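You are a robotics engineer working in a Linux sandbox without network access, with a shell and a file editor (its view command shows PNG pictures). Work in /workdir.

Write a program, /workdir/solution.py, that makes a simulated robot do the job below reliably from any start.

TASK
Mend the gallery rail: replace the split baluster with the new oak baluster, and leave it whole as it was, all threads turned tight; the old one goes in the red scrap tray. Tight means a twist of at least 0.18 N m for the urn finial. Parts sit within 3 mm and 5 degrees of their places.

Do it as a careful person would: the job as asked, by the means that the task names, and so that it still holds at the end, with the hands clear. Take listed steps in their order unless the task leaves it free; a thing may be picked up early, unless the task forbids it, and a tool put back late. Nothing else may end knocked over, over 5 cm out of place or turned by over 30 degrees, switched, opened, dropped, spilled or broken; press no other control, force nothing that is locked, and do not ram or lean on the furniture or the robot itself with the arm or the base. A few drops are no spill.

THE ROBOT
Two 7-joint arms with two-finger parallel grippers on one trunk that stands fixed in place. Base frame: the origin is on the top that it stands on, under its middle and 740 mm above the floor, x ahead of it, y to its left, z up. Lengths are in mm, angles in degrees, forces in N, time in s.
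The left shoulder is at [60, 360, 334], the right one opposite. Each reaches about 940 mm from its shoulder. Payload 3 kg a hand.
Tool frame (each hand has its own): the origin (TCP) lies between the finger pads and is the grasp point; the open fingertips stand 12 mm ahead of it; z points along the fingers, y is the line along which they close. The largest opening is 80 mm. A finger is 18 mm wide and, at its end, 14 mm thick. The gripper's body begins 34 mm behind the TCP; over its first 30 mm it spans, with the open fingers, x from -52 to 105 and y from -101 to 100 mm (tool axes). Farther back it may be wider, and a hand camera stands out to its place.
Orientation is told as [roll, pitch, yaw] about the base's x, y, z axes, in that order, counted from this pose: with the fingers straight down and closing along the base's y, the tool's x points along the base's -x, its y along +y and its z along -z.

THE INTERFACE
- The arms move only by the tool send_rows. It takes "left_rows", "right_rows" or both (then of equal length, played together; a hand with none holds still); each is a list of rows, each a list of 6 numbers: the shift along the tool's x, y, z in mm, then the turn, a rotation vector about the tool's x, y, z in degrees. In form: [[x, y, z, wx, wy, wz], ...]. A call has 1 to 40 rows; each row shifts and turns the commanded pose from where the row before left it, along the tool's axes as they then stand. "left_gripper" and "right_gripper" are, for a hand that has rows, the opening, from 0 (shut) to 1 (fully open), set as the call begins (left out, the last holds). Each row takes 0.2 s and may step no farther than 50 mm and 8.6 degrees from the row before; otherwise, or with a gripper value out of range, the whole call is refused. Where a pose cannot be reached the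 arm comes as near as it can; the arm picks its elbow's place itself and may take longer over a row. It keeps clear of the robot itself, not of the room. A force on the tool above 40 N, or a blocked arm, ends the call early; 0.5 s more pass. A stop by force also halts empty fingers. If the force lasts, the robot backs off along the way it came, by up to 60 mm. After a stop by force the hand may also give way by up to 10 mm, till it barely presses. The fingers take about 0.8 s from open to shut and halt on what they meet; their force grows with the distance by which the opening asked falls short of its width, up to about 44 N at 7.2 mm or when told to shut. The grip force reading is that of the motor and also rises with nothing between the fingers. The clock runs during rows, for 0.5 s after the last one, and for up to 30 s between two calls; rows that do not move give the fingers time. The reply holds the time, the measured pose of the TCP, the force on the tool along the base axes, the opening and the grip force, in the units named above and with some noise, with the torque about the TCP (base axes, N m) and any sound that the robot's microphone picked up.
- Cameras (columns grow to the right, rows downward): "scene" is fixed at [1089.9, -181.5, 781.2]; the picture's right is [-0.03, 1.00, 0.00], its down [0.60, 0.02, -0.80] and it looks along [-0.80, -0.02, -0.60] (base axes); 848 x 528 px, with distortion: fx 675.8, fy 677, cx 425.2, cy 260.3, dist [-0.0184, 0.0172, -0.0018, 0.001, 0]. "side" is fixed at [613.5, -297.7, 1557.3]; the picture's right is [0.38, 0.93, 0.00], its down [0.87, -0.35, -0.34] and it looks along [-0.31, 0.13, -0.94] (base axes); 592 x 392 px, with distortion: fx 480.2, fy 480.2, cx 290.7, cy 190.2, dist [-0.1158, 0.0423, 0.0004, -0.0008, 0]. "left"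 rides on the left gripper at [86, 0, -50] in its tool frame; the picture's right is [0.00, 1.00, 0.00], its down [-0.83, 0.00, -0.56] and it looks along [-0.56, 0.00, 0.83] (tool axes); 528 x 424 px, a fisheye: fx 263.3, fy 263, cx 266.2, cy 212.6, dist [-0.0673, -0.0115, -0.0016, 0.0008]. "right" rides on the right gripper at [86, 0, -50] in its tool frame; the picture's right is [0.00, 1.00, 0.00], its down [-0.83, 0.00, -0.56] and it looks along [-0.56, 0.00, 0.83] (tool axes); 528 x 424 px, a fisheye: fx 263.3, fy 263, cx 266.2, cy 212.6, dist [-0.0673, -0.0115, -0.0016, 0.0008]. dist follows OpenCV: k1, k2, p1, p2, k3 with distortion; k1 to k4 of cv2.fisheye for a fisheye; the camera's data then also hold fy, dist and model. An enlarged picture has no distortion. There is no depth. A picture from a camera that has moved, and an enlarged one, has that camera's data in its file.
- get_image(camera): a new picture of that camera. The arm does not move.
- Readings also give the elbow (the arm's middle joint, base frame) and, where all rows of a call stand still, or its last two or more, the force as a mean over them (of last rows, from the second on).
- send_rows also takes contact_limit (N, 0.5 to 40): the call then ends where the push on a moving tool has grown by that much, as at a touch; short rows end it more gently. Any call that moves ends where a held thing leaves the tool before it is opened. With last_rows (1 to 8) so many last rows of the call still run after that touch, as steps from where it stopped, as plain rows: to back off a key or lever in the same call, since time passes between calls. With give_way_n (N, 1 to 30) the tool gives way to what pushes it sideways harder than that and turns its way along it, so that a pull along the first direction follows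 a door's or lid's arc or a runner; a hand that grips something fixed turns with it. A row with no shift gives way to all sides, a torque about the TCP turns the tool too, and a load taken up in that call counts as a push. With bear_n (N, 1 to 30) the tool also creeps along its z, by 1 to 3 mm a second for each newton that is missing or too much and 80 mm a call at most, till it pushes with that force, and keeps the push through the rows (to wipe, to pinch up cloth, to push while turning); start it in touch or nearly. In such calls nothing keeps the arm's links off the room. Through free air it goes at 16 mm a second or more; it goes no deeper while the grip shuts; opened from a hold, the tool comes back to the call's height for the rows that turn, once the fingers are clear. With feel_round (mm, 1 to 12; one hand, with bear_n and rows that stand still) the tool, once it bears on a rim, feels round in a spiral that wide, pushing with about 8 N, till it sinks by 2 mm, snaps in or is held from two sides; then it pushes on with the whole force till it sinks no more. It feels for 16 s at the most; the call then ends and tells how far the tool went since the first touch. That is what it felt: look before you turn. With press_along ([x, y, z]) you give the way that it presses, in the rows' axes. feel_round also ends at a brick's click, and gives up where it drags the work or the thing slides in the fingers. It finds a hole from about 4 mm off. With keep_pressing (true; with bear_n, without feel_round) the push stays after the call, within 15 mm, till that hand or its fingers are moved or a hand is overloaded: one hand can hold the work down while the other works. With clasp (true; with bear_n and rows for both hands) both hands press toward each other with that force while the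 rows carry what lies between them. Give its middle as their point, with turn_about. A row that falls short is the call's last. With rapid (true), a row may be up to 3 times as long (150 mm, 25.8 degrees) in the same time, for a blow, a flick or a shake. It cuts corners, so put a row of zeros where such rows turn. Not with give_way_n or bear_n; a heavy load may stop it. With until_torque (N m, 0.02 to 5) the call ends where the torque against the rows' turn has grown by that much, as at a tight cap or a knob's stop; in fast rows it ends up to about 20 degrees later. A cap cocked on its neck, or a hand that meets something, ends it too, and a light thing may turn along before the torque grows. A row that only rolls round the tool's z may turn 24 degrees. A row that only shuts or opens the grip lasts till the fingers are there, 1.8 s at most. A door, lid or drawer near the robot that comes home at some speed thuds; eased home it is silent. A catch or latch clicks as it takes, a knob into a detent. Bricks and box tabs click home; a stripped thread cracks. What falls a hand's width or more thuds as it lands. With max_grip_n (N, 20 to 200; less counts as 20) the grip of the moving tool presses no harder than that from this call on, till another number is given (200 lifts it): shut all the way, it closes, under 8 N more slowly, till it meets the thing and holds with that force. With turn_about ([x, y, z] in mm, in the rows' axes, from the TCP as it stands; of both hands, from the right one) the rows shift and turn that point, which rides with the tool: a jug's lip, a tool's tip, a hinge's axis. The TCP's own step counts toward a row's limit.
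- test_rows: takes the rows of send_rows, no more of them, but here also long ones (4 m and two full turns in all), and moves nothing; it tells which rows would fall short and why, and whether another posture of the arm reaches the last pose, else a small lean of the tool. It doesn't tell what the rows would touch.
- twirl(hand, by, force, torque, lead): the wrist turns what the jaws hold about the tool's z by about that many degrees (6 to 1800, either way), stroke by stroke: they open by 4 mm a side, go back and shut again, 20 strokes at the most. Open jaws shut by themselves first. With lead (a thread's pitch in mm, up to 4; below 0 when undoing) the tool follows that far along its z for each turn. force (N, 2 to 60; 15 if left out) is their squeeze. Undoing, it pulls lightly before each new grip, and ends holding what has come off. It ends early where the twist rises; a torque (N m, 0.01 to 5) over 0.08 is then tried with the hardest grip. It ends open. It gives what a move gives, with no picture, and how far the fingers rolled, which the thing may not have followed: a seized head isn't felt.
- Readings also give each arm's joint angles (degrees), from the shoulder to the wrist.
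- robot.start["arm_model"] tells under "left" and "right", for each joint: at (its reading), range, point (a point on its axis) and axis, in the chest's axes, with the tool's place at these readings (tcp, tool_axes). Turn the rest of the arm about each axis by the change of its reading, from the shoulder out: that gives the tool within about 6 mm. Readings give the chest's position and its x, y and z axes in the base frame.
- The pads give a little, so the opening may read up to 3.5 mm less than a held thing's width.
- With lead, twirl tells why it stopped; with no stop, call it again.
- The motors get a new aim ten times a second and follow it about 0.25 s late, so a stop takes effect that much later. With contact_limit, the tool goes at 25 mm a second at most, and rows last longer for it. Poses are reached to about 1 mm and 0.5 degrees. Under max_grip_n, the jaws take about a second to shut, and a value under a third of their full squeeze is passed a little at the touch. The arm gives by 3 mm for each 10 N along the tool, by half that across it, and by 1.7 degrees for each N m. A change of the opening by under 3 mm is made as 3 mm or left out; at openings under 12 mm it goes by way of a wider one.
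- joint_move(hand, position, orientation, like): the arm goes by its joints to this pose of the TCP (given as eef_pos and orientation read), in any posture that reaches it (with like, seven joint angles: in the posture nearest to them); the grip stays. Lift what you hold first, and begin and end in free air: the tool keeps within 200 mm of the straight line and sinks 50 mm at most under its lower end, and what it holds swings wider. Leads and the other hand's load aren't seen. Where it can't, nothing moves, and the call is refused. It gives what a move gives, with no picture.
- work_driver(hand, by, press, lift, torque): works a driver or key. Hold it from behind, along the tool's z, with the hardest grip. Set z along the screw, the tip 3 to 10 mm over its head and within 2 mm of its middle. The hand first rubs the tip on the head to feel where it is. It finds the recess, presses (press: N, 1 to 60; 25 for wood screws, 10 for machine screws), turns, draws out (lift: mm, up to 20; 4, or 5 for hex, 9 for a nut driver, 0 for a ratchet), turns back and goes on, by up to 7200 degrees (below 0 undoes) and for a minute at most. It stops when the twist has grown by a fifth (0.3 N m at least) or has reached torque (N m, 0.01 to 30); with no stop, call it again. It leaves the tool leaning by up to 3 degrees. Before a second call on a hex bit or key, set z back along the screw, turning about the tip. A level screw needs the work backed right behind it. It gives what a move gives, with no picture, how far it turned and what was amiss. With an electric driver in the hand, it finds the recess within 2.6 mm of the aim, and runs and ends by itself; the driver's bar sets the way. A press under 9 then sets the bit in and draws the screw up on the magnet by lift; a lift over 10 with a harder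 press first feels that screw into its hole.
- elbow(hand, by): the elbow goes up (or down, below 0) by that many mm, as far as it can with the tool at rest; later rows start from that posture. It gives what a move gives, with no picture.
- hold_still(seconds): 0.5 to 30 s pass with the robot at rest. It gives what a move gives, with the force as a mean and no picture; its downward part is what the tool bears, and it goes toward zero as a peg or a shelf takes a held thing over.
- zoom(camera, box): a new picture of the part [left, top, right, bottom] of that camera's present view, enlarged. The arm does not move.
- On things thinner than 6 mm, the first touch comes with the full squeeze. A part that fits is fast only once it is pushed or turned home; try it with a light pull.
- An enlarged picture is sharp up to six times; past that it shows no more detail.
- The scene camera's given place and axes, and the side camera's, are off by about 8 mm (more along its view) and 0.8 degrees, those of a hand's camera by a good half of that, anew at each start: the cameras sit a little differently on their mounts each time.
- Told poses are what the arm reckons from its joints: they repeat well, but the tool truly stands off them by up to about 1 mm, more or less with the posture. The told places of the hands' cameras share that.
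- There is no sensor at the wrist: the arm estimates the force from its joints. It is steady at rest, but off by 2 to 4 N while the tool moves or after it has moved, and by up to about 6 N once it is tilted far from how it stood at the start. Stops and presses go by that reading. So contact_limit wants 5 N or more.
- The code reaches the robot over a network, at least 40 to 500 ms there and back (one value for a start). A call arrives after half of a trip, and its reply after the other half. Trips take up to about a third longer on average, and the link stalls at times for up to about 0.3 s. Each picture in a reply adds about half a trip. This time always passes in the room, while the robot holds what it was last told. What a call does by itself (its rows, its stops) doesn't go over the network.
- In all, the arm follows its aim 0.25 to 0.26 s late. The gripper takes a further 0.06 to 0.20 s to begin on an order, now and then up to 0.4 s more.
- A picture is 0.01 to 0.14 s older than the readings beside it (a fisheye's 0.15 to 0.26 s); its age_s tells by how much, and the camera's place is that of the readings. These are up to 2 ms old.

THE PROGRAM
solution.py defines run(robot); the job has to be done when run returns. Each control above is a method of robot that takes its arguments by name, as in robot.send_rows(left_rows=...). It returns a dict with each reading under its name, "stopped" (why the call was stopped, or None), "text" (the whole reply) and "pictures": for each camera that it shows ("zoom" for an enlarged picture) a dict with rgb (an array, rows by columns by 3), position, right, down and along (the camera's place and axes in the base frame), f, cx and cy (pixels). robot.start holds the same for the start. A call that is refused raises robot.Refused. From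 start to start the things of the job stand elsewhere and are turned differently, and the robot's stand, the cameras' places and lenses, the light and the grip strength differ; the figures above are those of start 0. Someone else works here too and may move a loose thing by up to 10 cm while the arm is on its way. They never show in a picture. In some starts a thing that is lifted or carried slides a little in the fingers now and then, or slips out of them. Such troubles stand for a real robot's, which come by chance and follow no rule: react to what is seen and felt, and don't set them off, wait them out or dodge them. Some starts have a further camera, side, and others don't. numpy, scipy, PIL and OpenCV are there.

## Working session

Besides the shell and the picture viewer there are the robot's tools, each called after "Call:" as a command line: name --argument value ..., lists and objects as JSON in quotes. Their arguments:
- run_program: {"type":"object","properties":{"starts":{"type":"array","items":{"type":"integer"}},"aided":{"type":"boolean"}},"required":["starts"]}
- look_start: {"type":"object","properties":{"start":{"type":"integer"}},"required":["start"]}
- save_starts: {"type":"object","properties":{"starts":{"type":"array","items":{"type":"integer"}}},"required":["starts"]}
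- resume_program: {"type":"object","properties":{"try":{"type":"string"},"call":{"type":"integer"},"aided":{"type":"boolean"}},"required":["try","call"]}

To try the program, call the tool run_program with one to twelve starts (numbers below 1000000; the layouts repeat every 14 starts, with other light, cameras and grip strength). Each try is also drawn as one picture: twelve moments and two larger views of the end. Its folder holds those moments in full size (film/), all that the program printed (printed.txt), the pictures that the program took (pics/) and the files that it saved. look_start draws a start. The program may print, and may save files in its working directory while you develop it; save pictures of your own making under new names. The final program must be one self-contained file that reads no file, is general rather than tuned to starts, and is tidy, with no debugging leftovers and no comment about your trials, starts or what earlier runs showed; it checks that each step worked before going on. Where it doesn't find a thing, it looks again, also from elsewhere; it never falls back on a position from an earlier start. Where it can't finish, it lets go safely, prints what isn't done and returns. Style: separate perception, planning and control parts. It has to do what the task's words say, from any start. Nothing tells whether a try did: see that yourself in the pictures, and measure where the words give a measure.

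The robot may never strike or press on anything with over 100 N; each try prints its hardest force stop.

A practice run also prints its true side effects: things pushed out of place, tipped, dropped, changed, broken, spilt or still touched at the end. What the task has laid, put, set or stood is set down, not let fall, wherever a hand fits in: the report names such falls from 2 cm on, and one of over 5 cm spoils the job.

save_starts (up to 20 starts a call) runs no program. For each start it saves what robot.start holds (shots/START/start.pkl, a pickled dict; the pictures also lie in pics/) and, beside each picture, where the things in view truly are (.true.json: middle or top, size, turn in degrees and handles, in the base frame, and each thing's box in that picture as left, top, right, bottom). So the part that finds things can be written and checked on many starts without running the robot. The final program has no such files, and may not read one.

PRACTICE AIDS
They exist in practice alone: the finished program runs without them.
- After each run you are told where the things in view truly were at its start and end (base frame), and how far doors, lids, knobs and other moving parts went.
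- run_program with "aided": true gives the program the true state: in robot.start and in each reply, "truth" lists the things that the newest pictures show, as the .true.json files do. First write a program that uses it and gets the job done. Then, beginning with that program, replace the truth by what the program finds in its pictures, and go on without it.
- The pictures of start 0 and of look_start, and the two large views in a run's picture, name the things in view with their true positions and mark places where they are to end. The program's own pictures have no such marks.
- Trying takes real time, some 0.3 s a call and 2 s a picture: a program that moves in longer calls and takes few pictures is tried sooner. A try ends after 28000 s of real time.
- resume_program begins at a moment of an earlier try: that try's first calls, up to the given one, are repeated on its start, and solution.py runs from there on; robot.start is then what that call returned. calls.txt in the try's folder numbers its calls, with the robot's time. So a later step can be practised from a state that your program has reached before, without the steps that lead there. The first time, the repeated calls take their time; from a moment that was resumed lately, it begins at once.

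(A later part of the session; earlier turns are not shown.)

```bash
cd /workdir/runs/010*; grep -v "zoom\|get_image\|send_rows" log.txt | sed 's/ F=.*q=/ q=/' | cut -c1-200
```

```text
#1 1s joint_move r  t=2.0 p=[675.8,-265.4,509.4] o=[0.0,-6.9,14.9] q=4
#2 1s joint_move r  t=3.1 p=[616.9,-182.4,626.6] o=[-2.1,-14.0,30.0] q=9
#3 2s joint_move r  t=5.1 p=[478.3,-84.7,741.7] o=[-9.1,-19.4,57.2] q=2
#4 3s joint_move r  t=6.4 p=[319.4,-66.1,835.3] o=[-17.9,-23.0,85.3] q=2
#5 3s joint_move r  t=7.7 p=[183.7,-126.5,900.6] o=[-27.4,-24.7,113.6] q=2
#6 4s joint_move l  t=10.2 p=[566.2,60.3,399.2] o=[0.7,0.6,-66.2] q=4
#7 5s joint_move l  t=12.7 p=[556.4,135.3,422.5] o=[0.0,0.7,-131.9] q=5
#8 6s joint_move l  t=15.1 p=[535.8,205.3,439.6] o=[0.0,0.3,162.2] q=1
     TRUTH galleryb[121,-100,95]/45/0 oakbalus[42,-179,90]/45/0 oakbalus[81,-139,90]/45/0 oakbalus[121,-100,90]/45/0 oakbalus[383,-63,11]/42/90 oakbalus[200,-21,90]/45/0 mortised[121,-100,157]/45/0 mo
#11 8s joint_move l  t=17.2 p=[518.8,73.8,445.7] o=[-0.6,0.3,148.5] q=6
#12 9s joint_move l  t=19.1 p=[464.9,-55.9,444.4] o=[-0.4,0.1,134.3] q=12
#13 10s joint_move l  t=21.3 p=[372.6,-173.7,439.7] o=[0.0,-0.1,120.4] q=2
#16 11s joint_move l  t=23.4 p=[249.7,-247.4,440.2] o=[0.0,-0.2,107.6] q=2
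#17 12s joint_move l  t=24.5 p=[111.3,-292.2,440.2] o=[-0.1,-0.1,94.9] q=6
#20 13s joint_move l  t=27.2 p=[88.1,-101.4,498.2] o=[-2.0,0.6,122.6] q=0
#21 14s joint_move l  t=29.0 p=[76.3,84.3,440.1] o=[-0.1,-0.1,152.6] q=0
   fit1 find_gallery d=[-5.91  0.2  -2.36  0.25 -0.15  1.39] at=[ 120.61 -103.96   -2.36] yaw=45.39 m=0.67 n=480 sd=[1.62 0.52 1.18 0.18 0.14 0.11]
   fit2 find_gallery d=[-5.32  3.03 -0.76  0.13 -0.35  0.93] at=[ 119.07 -101.51   -0.76] yaw=44.93 m=0.65 n=639 sd=[0.46 0.58 0.77 0.18 0.23 0.21]
   fit3 find_gallery d=[-6.03  4.74  1.33  0.23  0.03  1.31] at=[ 117.37 -100.78    1.33] yaw=45.31 m=0.52 n=544 sd=[0.81 0.55 1.1  0.16 0.21 0.15]
   fit4 find_gallery d=[-4.1   2.91 -1.87  0.25 -0.62  1.23] at=[ 120.03 -100.76   -1.87] yaw=45.23 m=0.65 n=369 sd=[0.58 0.28 0.7  0.11 0.33 0.09]
   fit5 find_gallery d=[-21.7    3.3   -6.22   0.48  -0.69  -1.93] at=[132.09 -87.7   -6.22] yaw=42.07 m=0.50 n=471 sd=[1.93 0.54 1.43 0.2  0.17 0.12]
   fit6 find_gallery d=[14.19  3.42  0.04  0.42  0.2   1.41] at=[157.83 -62.69   0.04] yaw=45.41 m=0.44 n=631 sd=[0.61 0.89 1.3  0.22 0.37 0.31]
   fit7 find_gallery d=[14.19  5.85  0.94  0.31  0.35  1.56] at=[156.14 -60.93   0.94] yaw=45.56 m=0.46 n=522 sd=[0.96 0.6  1.4  0.19 0.21 0.16]
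   fit8 find_gallery d=[-4.91  3.69  4.23 -0.17  0.03  0.97] at=[143.9  -75.76   4.23] yaw=44.97 m=0.50 n=368 sd=[0.82 0.31 1.05 0.12 0.46 0.11]
   fit9 find_gallery d=[27.97  1.14 -2.9   0.31 -0.02  1.39] at=[ 119.33 -104.75   -2.9 ] yaw=45.39 m=0.66 n=484 sd=[1.66 0.54 1.23 0.18 0.15 0.12]
   fit10 find_gallery d=[-3.72  3.25 -1.    0.23 -0.08  1.11] at=[  95.06 -125.25   -1.  ] yaw=45.11 m=0.42 n=626 sd=[0.72 0.78 1.11 0.21 0.32 0.28]
   fit11 find_gallery d=[-1.14  4.34  2.91  0.37 -0.26  1.08] at=[  96.16 -122.66    2.91] yaw=45.08 m=0.32 n=542 sd=[1.   0.71 1.47 0.2  0.41 0.24]
   fit12 find_gallery d=[ 1.13  3.59  3.72 -0.17 -0.01  1.24] at=[  98.32 -121.63    3.72] yaw=45.24 m=0.48 n=349 sd=[0.93 0.32 1.19 0.13 0.43 0.11]
   fit13 find_gallery d=[-8.5  -4.93  3.73  0.25  0.09 -1.35] at=[167.31 -59.45   3.73] yaw=42.65 m=0.40 n=486 sd=[2.44 0.61 1.8  0.2  0.18 0.14]
   fit14 find_gallery d=[-17.31  -0.99   0.51   0.44   0.12   1.32] at=[158.23 -62.74   0.51] yaw=45.32 m=0.44 n=626 sd=[0.62 0.86 1.23 0.21 0.37 0.32]
   fit15 find_gallery d=[-16.26   1.93   0.55   0.27   0.36   1.54] at=[156.97 -59.91   0.55] yaw=45.54 m=0.46 n=522 sd=[0.98 0.61 1.43 0.18 0.2  0.15]
   fit16 find_gallery d=[-13.     0.22   6.55  -0.2   -0.3    1.  ] at=[160.5  -58.87   6.55] yaw=45.00 m=0.51 n=366 sd=[0.78 0.3  1.08 0.12 0.46 0.11]
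#24 22s joint_move r  t=36.7 p=[70.5,-95.8,900.0] o=[-27.0,-24.5,138.6] q=3
#25 23s joint_move r  t=38.2 p=[-43.9,-117.6,900.2] o=[-27.2,-24.6,164.4] q=4
#26 24s joint_move l  t=40.0 p=[132.6,-69.4,466.3] o=[-2.3,-7.1,143.5] q=1
#27 24s joint_move l  t=41.8 p=[230.9,-213.1,383.2] o=[-0.2,-15.0,135.4] q=2
   fit17 calibrate d=[ 0.67  3.84 -1.39  0.17 -0.29 -0.41] at=[ 118.35 -100.78   -1.39] yaw=44.97 m=0.66 n=641 sd=[0.28 0.38 0.43 0.15 0.2  0.18]
   fit18 calibrate d=[-0.77  0.09  1.24 -0.03  0.    0.06] at=[ 117.74 -101.27   -0.16] yaw=45.03 m=0.61 n=1275 sd=[0.1  0.13 0.15 0.05 0.07 0.06]
#32 28s joint_move l  t=45.2 p=[121.3,-158.1,360.1] o=[0.0,0.1,90.3] q=2
   fit19 calibrate d=[ 1.35  4.79 -0.81 -0.06 -0.28 -0.3 ] at=[118.15 -99.64  -0.81] yaw=45.09 m=0.60 n=447 sd=[0.35 0.25 0.54 0.11 0.18 0.09]
   fit20 calibrate d=[-0.37  0.91  0.64  0.17  0.18  0.09] at=[117.24 -99.26  -0.17] yaw=45.17 m=0.66 n=915 sd=[0.17 0.12 0.3  0.05 0.09 0.04]
#37 33s joint_move l  t=49.9 p=[219.1,-160.0,399.4] o=[-4.3,-11.4,90.7] q=2
#38 34s joint_move l  t=51.3 p=[339.9,-115.5,458.4] o=[-3.9,-19.5,95.6] q=1
#39 34s joint_move l  t=53.5 p=[255.9,-149.6,365.1] o=[5.3,-21.4,74.7] q=0
#40 35s joint_move l  t=55.0 p=[161.3,-156.8,368.0] o=[8.9,-11.3,56.2] q=0
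#41 35s joint_move l  t=56.2 p=[83.5,-143.0,359.4] o=[0.1,-0.2,45.4] q=0
   fit21 calibrate d=[ 3.82  5.41 -0.3  -0.37 -0.27 -0.32] at=[119.44 -97.43  -0.3 ] yaw=45.07 m=0.72 n=181 sd=[0.47 0.65 0.39 0.2  0.16 0.04]
   fit22 calibrate d=[-0.92  1.19  1.09  0.2   0.33  0.09] at=[117.94 -97.24   0.78] yaw=45.15 m=0.66 n=391 sd=[0.25 0.31 0.19 0.09 0.08 0.02]
#46 41s joint_move l  t=61.2 p=[155.9,-143.6,420.7] o=[-30.0,-19.4,102.6] q=1
#47 41s joint_move l  t=62.6 p=[328.5,-175.1,426.5] o=[-28.8,4.6,142.1] q=2
#48 42s joint_move l  t=65.2 p=[208.4,-180.7,402.0] o=[3.0,34.4,-146.5] q=1
#49 43s joint_move l  t=67.8 p=[137.2,-144.3,412.6] o=[23.7,-2.5,-73.4] q=9
#50 44s joint_move l  t=70.3 p=[67.6,-104.5,359.3] o=[0.1,0.2,0.6] q=7
   fit23 calibrate d=[ 5.18  4.79 -0.85 -0.34  0.09 -0.38] at=[120.84 -96.91  -0.85] yaw=45.01 m=0.58 n=396 sd=[0.37 0.25 0.54 0.1  0.18 0.08]
   fit24 calibrate d=[ 0.29  0.34  2.62 -0.31  0.28 -0.02] at=[120.8  -96.45   1.77] yaw=44.99 m=0.58 n=792 sd=[0.17 0.11 0.31 0.05 0.08 0.04]
#55 47s joint_move l  t=73.5 p=[75.2,-43.5,351.6] o=[3.5,-9.9,-36.2] q=4
#56 48s joint_move l  t=74.4 p=[53.3,-31.0,342.9] o=[1.5,-13.0,-42.0] q=6
#57 48s joint_move l  t=75.4 p=[38.6,-23.6,337.0] o=[0.1,-14.9,-44.5] q=2
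     TRUTH leaflet[-299,-173,133]/60/0
   fit25 calibrate d=[ 5.52  3.05 -0.51 -0.08  0.21 -0.28] at=[122.31 -97.89  -0.51] yaw=45.10 m=0.66 n=630 sd=[0.24 0.31 0.32 0.12 0.17 0.16]
   fit26 calibrate d=[ 0.67 -0.68  0.56 -0.16  0.02 -0.  ] at=[123.27 -97.89   0.05] yaw=45.10 m=0.61 n=1266 sd=[0.1  0.13 0.13 0.05 0.07 0.06]
#62 52s joint_move l  t=79.5 p=[121.1,-51.2,359.0] o=[0.0,0.1,-89.6] q=3
   fit27 calibrate d=[ 5.2   1.22 -0.1  -0.04  0.1  -0.32] at=[123.4 -99.4  -0.1] yaw=45.07 m=0.60 n=442 sd=[0.36 0.26 0.51 0.11 0.19 0.08]
   fit28 calibrate d=[ 0.33 -0.94  1.74 -0.39 -0.2   0.13] at=[124.3  -99.83   1.64] yaw=45.20 m=0.60 n=915 sd=[0.17 0.12 0.31 0.06 0.09 0.04]
#67 55s joint_move l  t=83.3 p=[159.0,-66.2,359.2] o=[-0.3,0.0,-134.5] q=4
   fit29 calibrate d=[ 4.26  1.04  0.93  0.44 -0.26 -0.28] at=[ 122.86 -100.19    0.93] yaw=45.11 m=0.72 n=177 sd=[0.54 0.63 0.43 0.19 0.17 0.04]
   fit30 calibrate d=[ 0.85 -0.9   1.06 -0.11 -0.33  0.07] at=[ 124.09 -100.24    1.98] yaw=45.18 m=0.71 n=397 sd=[0.24 0.29 0.19 0.09 0.08 0.02]
#72 58s joint_move l  t=87.1 p=[174.9,-104.2,359.6] o=[0.1,-0.1,-179.6] q=4
   fit31 calibrate d=[ 0.77  1.04  0.16  0.49 -0.19 -0.38] at=[ 120.41 -102.67    0.16] yaw=45.01 m=0.60 n=448 sd=[0.36 0.26 0.52 0.11 0.19 0.09]
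   fit32 calibrate d=[-0.19  0.07  0.35  0.12 -0.11 -0.02] at=[ 120.23 -102.77    0.51] yaw=44.99 m=0.60 n=901 sd=[0.2  0.12 0.32 0.06 0.1  0.04]
   MOUNT [-4.47  0.72  0.17  0.16  0.08  0.29] frame [120.6  -99.59   0.11  -0.01  -0.01  44.92] misfit [0.59 1.21 0.99 2.21 0.57 2.42 3.29 1.9 ]
#77 63s joint_move l  t=91.4 p=[250.4,-91.9,569.8] o=[11.7,-3.9,-152.4] q=4
#78 63s joint_move l  t=92.8 p=[259.5,2.7,764.0] o=[21.0,-13.6,-129.9] q=3
#79 64s joint_move l  t=94.2 p=[182.7,127.2,901.5] o=[27.1,-24.7,-113.4] q=2
#80 64s joint_move r  t=96.5 p=[18.0,-71.1,794.1] o=[-21.6,-16.5,158.5] q=2
#81 65s joint_move r  t=98.0 p=[97.8,-65.3,659.9] o=[-14.3,-12.2,152.2] q=1
#82 66s joint_move r  t=99.5 p=[168.6,-105.4,503.1] o=[-6.5,-12.2,144.6] q=1
#83 66s joint_move r  t=101.0 p=[201.3,-182.2,335.9] o=[0.1,-15.0,135.0] q=1
   fit33 calibrate d=[-2.84  0.34  1.78 -0.13  0.28 -0.04] at=[ 118.35 -101.35    1.89] yaw=44.88 m=0.65 n=649 sd=[0.23 0.32 0.32 0.13 0.16 0.16]
   fit34 calibrate d=[-0.76  0.37  0.68 -0.1   0.13  0.14] at=[ 117.55 -101.61    2.57] yaw=45.02 m=0.63 n=1297 sd=[0.1  0.13 0.12 0.05 0.07 0.06]
#88 70s joint_move r  t=105.3 p=[119.5,-154.2,357.9] o=[-0.1,0.1,90.0] q=1
   fit35 calibrate d=[-2.74  2.97  1.63  0.27  1.    0.08] at=[116.56 -99.41   1.74] yaw=45.01 m=0.57 n=444 sd=[0.38 0.26 0.52 0.11 0.18 0.09]
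   fit36 calibrate d=[-0.08  0.82  0.53  0.1  -0.04  0.04] at=[115.93 -98.88   2.28] yaw=45.05 m=0.62 n=926 sd=[0.18 0.12 0.28 0.05 0.09 0.04]
#93 73s joint_move r  t=109.0 p=[81.6,-137.9,358.1] o=[-0.2,-0.1,45.0] q=1
   fit37 calibrate d=[ 0.53  3.09  2.17  0.25  0.68 -0.06] at=[118.78 -97.03   2.28] yaw=44.87 m=0.72 n=184 sd=[0.47 0.6  0.39 0.18 0.15 0.04]
   fit38 calibrate d=[-1.57  1.65  1.57  0.3   0.51  0.06] at=[116.53 -96.96   3.88] yaw=44.93 m=0.68 n=399 sd=[0.24 0.29 0.19 0.09 0.07 0.02]
#98 76s joint_move r  t=112.6 p=[66.1,-100.4,358.4] o=[0.1,0.0,-0.2] q=3
   fit39 calibrate d=[ 3.54  1.97  1.17  0.43  0.42 -0.14] at=[121.71 -95.69   1.28] yaw=44.78 m=0.58 n=450 sd=[0.39 0.27 0.55 0.11 0.19 0.09]
   fit40 calibrate d=[ 0.51  0.54  2.13 -0.15  0.06  0.03] at=[121.71 -94.95   3.41] yaw=44.81 m=0.59 n=909 sd=[0.19 0.13 0.31 0.06 0.09 0.04]
#103 81s joint_move r  t=118.3 p=[60.4,-91.4,372.7] o=[2.6,2.5,98.2] q=1
#104 82s joint_move r  t=121.1 p=[62.5,-70.6,365.9] o=[6.8,-3.2,-165.6] q=3
#105 83s joint_move r  t=123.9 p=[65.3,-41.8,341.4] o=[-0.8,-12.7,-70.8] q=0
#106 83s joint_move r  t=125.2 p=[37.1,-18.1,336.1] o=[-0.1,-14.9,-44.9] q=3
   fit41 calibrate d=[ 4.94 -1.72  2.54  0.27 -0.   -0.24] at=[125.31 -97.31   2.65] yaw=44.68 m=0.62 n=653 sd=[0.24 0.33 0.32 0.13 0.17 0.17]
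   fit42 calibrate d=[ 1.23 -0.99 -0.23 -0.04 -0.27  0.21] at=[126.88 -97.15   2.42] yaw=44.90 m=0.56 n=1298 sd=[0.1  0.14 0.13 0.06 0.07 0.07]
#111 87s joint_move r  t=128.7 p=[119.9,-46.7,358.4] o=[0.0,-0.2,-90.2] q=1
   fit43 calibrate d=[ 3.28 -4.47  1.34  0.04 -0.29 -0.14] at=[ 126.07 -100.44    1.45] yaw=44.79 m=0.56 n=455 sd=[0.36 0.28 0.51 0.11 0.18 0.09]
   fit44 calibrate d=[ 1.09 -0.86  1.16 -0.24 -0.33  0.15] at=[ 127.45 -100.28    2.61] yaw=44.93 m=0.59 n=918 sd=[0.17 0.13 0.28 0.06 0.09 0.04]
#116 90s joint_move r  t=132.0 p=[157.1,-63.0,357.9] o=[-0.1,-0.1,-135.0] q=2
   fit45 calibrate d=[ 1.49 -5.06  2.92 -0.24 -0.55 -0.06] at=[ 125.22 -102.12    3.03] yaw=44.87 m=0.71 n=181 sd=[0.52 0.64 0.42 0.2  0.16 0.04]
   fit46 calibrate d=[ 1.29 -0.66  0.9  -0.03 -0.41  0.07] at=[ 126.59 -101.67    3.95] yaw=44.94 m=0.71 n=402 sd=[0.23 0.29 0.19 0.09 0.08 0.02]
#121 93s joint_move r  t=135.1 p=[172.5,-100.6,357.8] o=[-0.1,0.1,179.8] q=0
   fit47 calibrate d=[-2.13 -3.79  2.27 -0.21 -0.19 -0.18] at=[ 121.76 -103.77    2.38] yaw=44.74 m=0.56 n=441 sd=[0.4  0.27 0.55 0.11 0.2  0.09]
   fit48 calibrate d=[-0.4   0.01  0.46  0.09 -0.05  0.  ] at=[ 121.47 -104.04    2.84] yaw=44.75 m=0.60 n=894 sd=[0.2  0.12 0.31 0.06 0.1  0.04]
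   MOUNT [-2.04 -4.34  0.48 -0.35 -0.4  -0.11] frame [121.87 -99.33   0.35   0.01   0.05  44.76] misfit [1.22 2.02 3.66 2.11 1.83 1.09 3.1  2.03]
=== SAVED 125 cal
```

```bash
cd /workdir; wc -l src/* dev/*.py; cat src/00_head.py src/10_models.py
```

```text
  149 src/00_head.py
  170 src/10_models.py
  276 src/20_sight.py
   93 src/25_scene.py
  251 src/30_arm.py
   30 src/35_plan.py
  127 src/40_control.py
   82 src/50_job.py
   63 dev/base.py
   41 dev/bundle.py
   40 dev/cam.py
   20 dev/e1.py
   25 dev/e2.py
   57 dev/e3.py
   47 dev/e4.py
   30 dev/e5.py
    5 dev/fake.py
   39 dev/kin.py
   16 dev/lib.py
   13 dev/mont.py
   11 dev/o1.py
   11 dev/o2.py
   13 dev/o3.py
   29 dev/o4.py
    8 dev/o5.py
   17 dev/t1.py
    9 dev/t2.py
   19 dev/t3.py
   35 dev/t4.py
    9 dev/t5.py
   18 dev/t6.py
   12 dev/t7.py
   68 dev/wrap.py
   11 dev/x1.py
 1844 total
"""Replace the split baluster of the gallery rail.

The rail is taken apart from the top (finials, top rail, sub rail), the split
baluster is laid in the scrap tray, the new one is set in its mortise, and the
parts go back in the order of the assembly card.

Sections: geometry, part models, perception, planning, control, the job.
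Lengths are in mm, angles in degrees, poses are 4 x 4 matrices.
"""
from collections import namedtuple
from copy import copy
from functools import cached_property
from itertools import product

import cv2
import numpy as np
from scipy import ndimage
from scipy.optimize import least_squares
from scipy.spatial.transform import Rotation

HANDS = ("left", "right")


class Trouble(Exception):
    """A step did not work as planned."""


# =============================================================================
# Geometry
# =============================================================================

X, Y, Z = np.eye(3)
FINGERS_DOWN = np.diag([-1.0, 1.0, -1.0])
CORNERS = np.array(list(product((-1, 1), repeat=3)))


def pose(position=(0, 0, 0), axes=np.eye(3)):
    T = np.eye(4)
    T[:3, :3], T[:3, 3] = axes, position
    return T


def rotation(vector):
    return Rotation.from_rotvec(vector, degrees=True).as_matrix()


def rotation_vector(R):
    return Rotation.from_matrix(R).as_rotvec(degrees=True)


def turn(axis, angle):
    return pose(axes=rotation(axis * angle))


def flat_pose(x, y, z=0.0, yaw=0.0):
    return pose((x, y, z), rotation(Z * yaw))


def shifted(T, offset):
    return pose(T[:3, 3] + offset, T[:3, :3])


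def inverse(T):
    return pose(-T[:3, :3].T @ T[:3, 3], T[:3, :3].T)


def apply(T, points):
    return np.asarray(points, float) @ T[:3, :3].T + T[:3, 3]


def twist(six):
    """The pose given by a shift and a rotation vector."""
    return pose(six[:3], rotation(six[3:]))


def untwist(T):
    return np.r_[T[:3, 3], rotation_vector(T[:3, :3])]


def heading(vector):
    return np.degrees(np.arctan2(vector[1], vector[0]))


def angle_between(a, b):
    return np.degrees(np.arctan2(np.linalg.norm(np.cross(a, b)), np.dot(a, b)))


def unit(v):
    return v / np.maximum(np.linalg.norm(v, axis=-1, keepdims=True), 1e-9)


def tool_down(position, yaw):
    return pose(position, rotation(Z * yaw) @ FINGERS_DOWN)


def interpolate(A, B, step, swing):
    """Poses on the straight way from A (left out) to B."""
    move, spin = B[:3, 3] - A[:3, 3], rotation_vector(A[:3, :3].T @ B[:3, :3])
    count = int(np.ceil(max(np.linalg.norm(move) / step, np.linalg.norm(spin) / swing, 1e-6)))
    return [pose(A[:3, 3] + move * s, A[:3, :3] @ rotation(spin * s))
            for s in np.arange(1, count + 1) / count]


class Boxes:
    """A set of oriented boxes."""

    def __init__(self, centre=(), axes=(), half=()):
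        self.centre = np.reshape(centre, (-1, 3))
        self.axes = np.reshape(axes, (-1, 3, 3))
        self.half = np.reshape(half, (-1, 3))

    @classmethod
    def spanning(cls, *spans):
        """Boxes along the axes, each given as (x0, x1, y0, y1, z0, z1)."""
        spans = np.reshape(spans, (-1, 3, 2))
        return cls(spans.mean(2), [np.eye(3)] * len(spans), np.ptp(spans, axis=2) / 2)

    def __add__(self, other):
        return Boxes(np.r_[self.centre, other.centre], np.r_[self.axes, other.axes],
                     np.r_[self.half, other.half])

    def at(self, T):
        return Boxes(apply(T, self.centre), T[:3, :3] @ self.axes, self.half)

    def distance(self, points):
        """Signed distance of points (..., 3) from each box (..., boxes)."""
        local = (points[..., None, None, :] - self.centre[:, None]) @ self.axes
        out = np.abs(local[..., 0, :]) - self.half
        return np.linalg.norm(np.maximum(out, 0), axis=-1) + np.minimum(out.max(-1), 0)

    def gap(self, poses, other):
        """Lower bound of the distance to other boxes, with these carried to each of the poses."""
        if not len(self.half) or not len(other.half):
            return np.full(len(poses), np.inf)
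        axes = poses[:, None, :3, :3] @ self.axes
        centre = self.centre @ poses[:, :3, :3].transpose(0, 2, 1) + poses[:, None, :3, 3]
        offset = (other.centre - centre[:, :, None])[..., None, :]
        overlap = np.abs(axes.transpose(0, 1, 3, 2)[:, :, None] @ other.axes)
        along_own = (np.abs(offset @ axes[:, :, None])[..., 0, :] - self.half[:, None]
                     - (overlap @ other.half[..., None])[..., 0])
        along_other = (np.abs(offset @ other.axes)[..., 0, :] - other.half
                       - (self.half[:, None, None] @ overlap)[..., 0, :])
        return np.maximum(along_own.max(-1), along_other.max(-1)).min((1, 2))

    def lowest(self, poses):
        """Height of the lowest corner at each of the poses."""
        up = poses[:, 2, :3]
        reach = (np.abs(np.einsum("ni,bij->nbj", up, self.axes)) * self.half).sum(-1)
        return (up @ self.centre.T + poses[:, 2, 3:] - reach).min(1)


# =============================================================================
# Part models
# =============================================================================

FACETS = 28
EDGE_SPACING = 1.5


class Shape:
    """A rigid body of convex pieces, with points spread along its edges.

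    edges:  point, direction and the normals of the two faces that meet there
    planes: the faces of each piece; bounds: a sphere round each piece
    """

    def __init__(self, edges=(), planes=(), bounds=()):
        self.edges = np.reshape(edges, (-1, 4, 3))
        self.planes = np.reshape(planes, (-1, FACETS + 2, 4))
        self.bounds = np.reshape(bounds, (-1, 4))

    def __add__(self, other):
        return Shape(np.r_[self.edges, other.edges], np.r_[self.planes, other.planes],
                     np.r_[self.bounds, other.bounds])

    def at(self, T):
        edges = self.edges @ T[:3, :3].T
        edges[:, 0] += T[:3, 3]
        return Shape(edges, self.planes @ inverse(T), np.c_[apply(T, self.bounds[:, :3]), self.bounds[:, 3]])

    def blank(self):
        """The same body as a mere obstacle to the view."""
        return Shape((), self.planes, self.bounds)

    def hides(self, eye, points):
        """Which of the points lie behind or inside a piece."""
        length = np.linalg.norm(points - eye, axis=1)
        rays, centres = (points - eye) / length[:, None], self.bounds[:, :3] - eye
        aside = (centres ** 2).sum(1) - (rays @ centres.T) ** 2
        ray, piece = np.nonzero(aside < self.bounds[:, 3] ** 2)
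        height = (self.planes @ np.r_[eye, 1] + 0.08)[piece]
        slope = np.einsum("npi,ni->np", self.planes[piece, :, :3], rays[ray])
        meet = -height / np.where(np.abs(slope) < 1e-9, 1e-9, slope)
        enter = np.where(slope <= -1e-9, meet, 0).max(1)
        leave = np.minimum(np.where(slope > -1e-9, meet, np.inf).min(1), length[ray])
        hidden = np.zeros(len(points), bool)
        hidden[ray[enter < leave]] = True
        return hidden


def edge_points(start, end, normal_a, normal_b):
    start, end, normal_a, normal_b = (np.reshape(v, (-1, 3)) for v in (start, end, normal_a, normal_b))
    counts = np.ceil(np.linalg.norm(end - start, axis=1) / EDGE_SPACING).astype(int)
    index = np.repeat(np.arange(len(counts)), counts)
    share = (np.arange(len(index)) - np.repeat(np.cumsum(counts) - counts, counts) + 0.5) / counts[index]
    way = (end - start)[index]
    return np.stack([start[index] + way * share[:, None], unit(way), normal_a[index], normal_b[index]], 1)


def loft(rings):
    """The solid through polygons that follow each other along z, each running anticlockwise."""
    rings = np.array(rings, float)
    ahead = np.roll(rings, -1, 1)
    sides = unit(np.cross(ahead[1:] - rings[:-1], rings[1:] - ahead[:-1]))
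    cap = np.broadcast_to(Z, sides[:1].shape)
    edges = np.r_[edge_points(rings, ahead, np.r_[-cap, sides], np.r_[sides, cap]),
                  edge_points(rings[:-1], rings[1:], sides, np.roll(sides, 1, 1))]
    planes, bounds = [], []
    for low, high, normals in zip(rings, rings[1:], sides):
        if high[0, 2] > low[0, 2]:
            corners = np.r_[low, high]
            normals = np.resize(np.r_[normals, [Z, -Z]], (FACETS + 2, 3))
            planes.append(np.c_[normals, -(normals @ corners.T).max(1)])
            bounds.append(np.r_[corners.mean(0), np.linalg.norm(corners - corners.mean(0), axis=1).max()])
    return Shape(edges, planes, bounds)


def circle(radius, z):
    angle = np.arange(FACETS) * 2 * np.pi / FACETS
    return np.c_[radius * np.cos(angle), radius * np.sin(angle), np.full(FACETS, z)]


def rectangle(x, y, z):
    return np.array([(x, y, z), (-x, y, z), (-x, -y, z), (x, -y, z)], float)


def turned(*profile):
    return loft([circle(radius, z) for radius, z in profile])


def squared(*profile):
    return loft([rectangle(half, half, z) for half, z in profile])


def moulding(length, *profile):
    """A bar along x whose section has these half widths and heights, from the bottom up."""
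    section = list(profile) + [(-y, z) for y, z in profile[::-1]]
    return loft([[(y, z, x) for y, z in section] for x in (-length / 2, length / 2)]).at(pose(axes=np.c_[Y, Z, X]))


def hole(rim):
    """The rim of a hole in a top face."""
    ahead = np.roll(rim, -1, 0)
    return Shape(edge_points(rim, ahead, np.broadcast_to(Z, rim.shape), unit(np.cross(Z, ahead - rim))))


def in_a_row(shape, places):
    return sum((shape.at(flat_pose(x, 0)) for x in places), Shape())


def solid(boxes, grown=0.0):
    return sum((loft([rectangle(*half[:2], z) for z in (-half[2], half[2])]).at(pose(centre, axes))
                for centre, axes, half in zip(boxes.centre, boxes.axes, boxes.half + grown)), Shape()).blank()


MORTISES = (-112.0, -56.0, 0.0, 56.0, 112.0)
STUDS = (-168.0, 168.0)
BASE_TOP, POST_TOP, STUD_TOP = 30.0, 150.0, 189.0
BALUSTER_SEAT, TOP_RAIL_SEAT, FINIAL_SEAT = 19.0, 164.0, 182.0
TRAY_FLOOR = 4.0

POST_SECTION = [(20, -17), (20, 17), (17, 20), (-17, 20), (-20, 17), (-20, -17), (-17, -20), (17, -20)]
FRAME = (moulding(400, (34, 0), (34, 26), (30, BASE_TOP))
         + in_a_row(hole(rectangle(7.3, 7.3, BASE_TOP)), MORTISES)
         + in_a_row(loft([[(x, y, z) for x, y in POST_SECTION] for z in (BASE_TOP, POST_TOP)])
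                    + turned((2.8, POST_TOP), (2.8, STUD_TOP - 0.8), (1.85, STUD_TOP + 0.2)), STUDS))
BALUSTER = (squared((5.4, 0), (7, 1.6), (7, 11)) + squared((11, 11), (11, 29), (9, 31.4))
            + turned((7.5, 31.4), (10, 33), (10, 35.5), (5.8, 39.1), (9, 44.3), (10.6, 52), (10.2, 60), (7.8, 73),
                     (6, 87.5), (5, 101), (8.6, 102.6), (8.6, 105.1), (6, 106.5), (8.4, 113))
            + squared((9, 113), (11, 115), (11, 131)) + squared((7, 131), (7, 140.4), (5.4, 142)))
SUB_RAIL = (moulding(380, (20, 0), (20, 13.2), (19.2, 14)) + in_a_row(hole(rectangle(7.3, 7.3, 14)), MORTISES)
            + in_a_row(hole(circle(3.4, 14)), STUDS))
TOP_RAIL = (moulding(394, (22, 0), (25.5, 5), (25.5, 12), (22, 16), (16, 18))
            + in_a_row(hole(circle(3.4, 18)), STUDS))
FINIAL = turned((14.55, 0), (14.55, 3.8), (7.5, 8.5), (7.8, 11.9), (11.6, 14.4), (15.4, 19.4), (16.95, 25.4),
                (16.95, 33.3), (14.5, 36.9), (15.3, 38.9), (3.8, 46.6), (5, 50.5), (2, 55))
TRAY = loft([rectangle(90, 60, z) for z in (0, 30)]) + hole(rectangle(87, 57, 30))

# size: length, width and height as it rests on a top; lying: its pose there, centred and along x
Kind = namedtuple("Kind", "shape boxes colour size lying")
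FRAME_KIND = Kind(FRAME, Boxes.spanning((-200, 200, -34, 34, 0, BASE_TOP),
                                        *[(x - 20, x + 20, -20, 20, BASE_TOP, POST_TOP) for x in STUDS],
                                        *[(x - 3, x + 3, -3, 3, POST_TOP, STUD_TOP) for x in STUDS]),
                  "wood", (400, 68, BASE_TOP), pose())
BALUSTER_KIND = Kind(BALUSTER, Boxes.spanning((-11, 11, -11, 11, 11, 131), (-7, 7, -7, 7, 0, 142)),
                     "wood", (138, 18, 22), pose((-71, 0, 11), rotation(Y * 90)))
SUB_RAIL_KIND = Kind(SUB_RAIL, Boxes.spanning((-190, 190, -20, 20, 0, 14)), "wood", (380, 40, 14), pose())
TOP_RAIL_KIND = Kind(TOP_RAIL, Boxes.spanning((-197, 197, -25.5, 25.5, 0, 18)), "wood", (394, 51, 18), pose())
FINIAL_KIND = Kind(FINIAL, Boxes.spanning((-17, 17, -17, 17, 0, 55)), "wood", (32, 32, 55), pose())
TRAY_KIND = Kind(TRAY, Boxes.spanning((-90, 90, -60, -55, 0, 30), (-90, 90, 55, 60, 0, 30),
                                      (-90, -85, -60, 60, 0, 30), (85, 90, -60, 60, 0, 30)),
                 "red", (180, 120, 30), pose())


class Part:
    """A thing of the job. It lies loose, sits in its seat on the frame, or rides in a hand."""

    def __init__(self, name, kind, seat=None):
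        self.name, self.kind, self.seat = name, kind, seat
        self.base, self.offset = None, None

    @property
    def pose(self):
        return self.offset if self.base is None else self.base.pose @ self.offset

    def put(self, offset, base=None):
        """Notes its pose: on the table, or relative to the frame or the hand that bears it."""
        self.base, self.offset = base, offset
        return self
```

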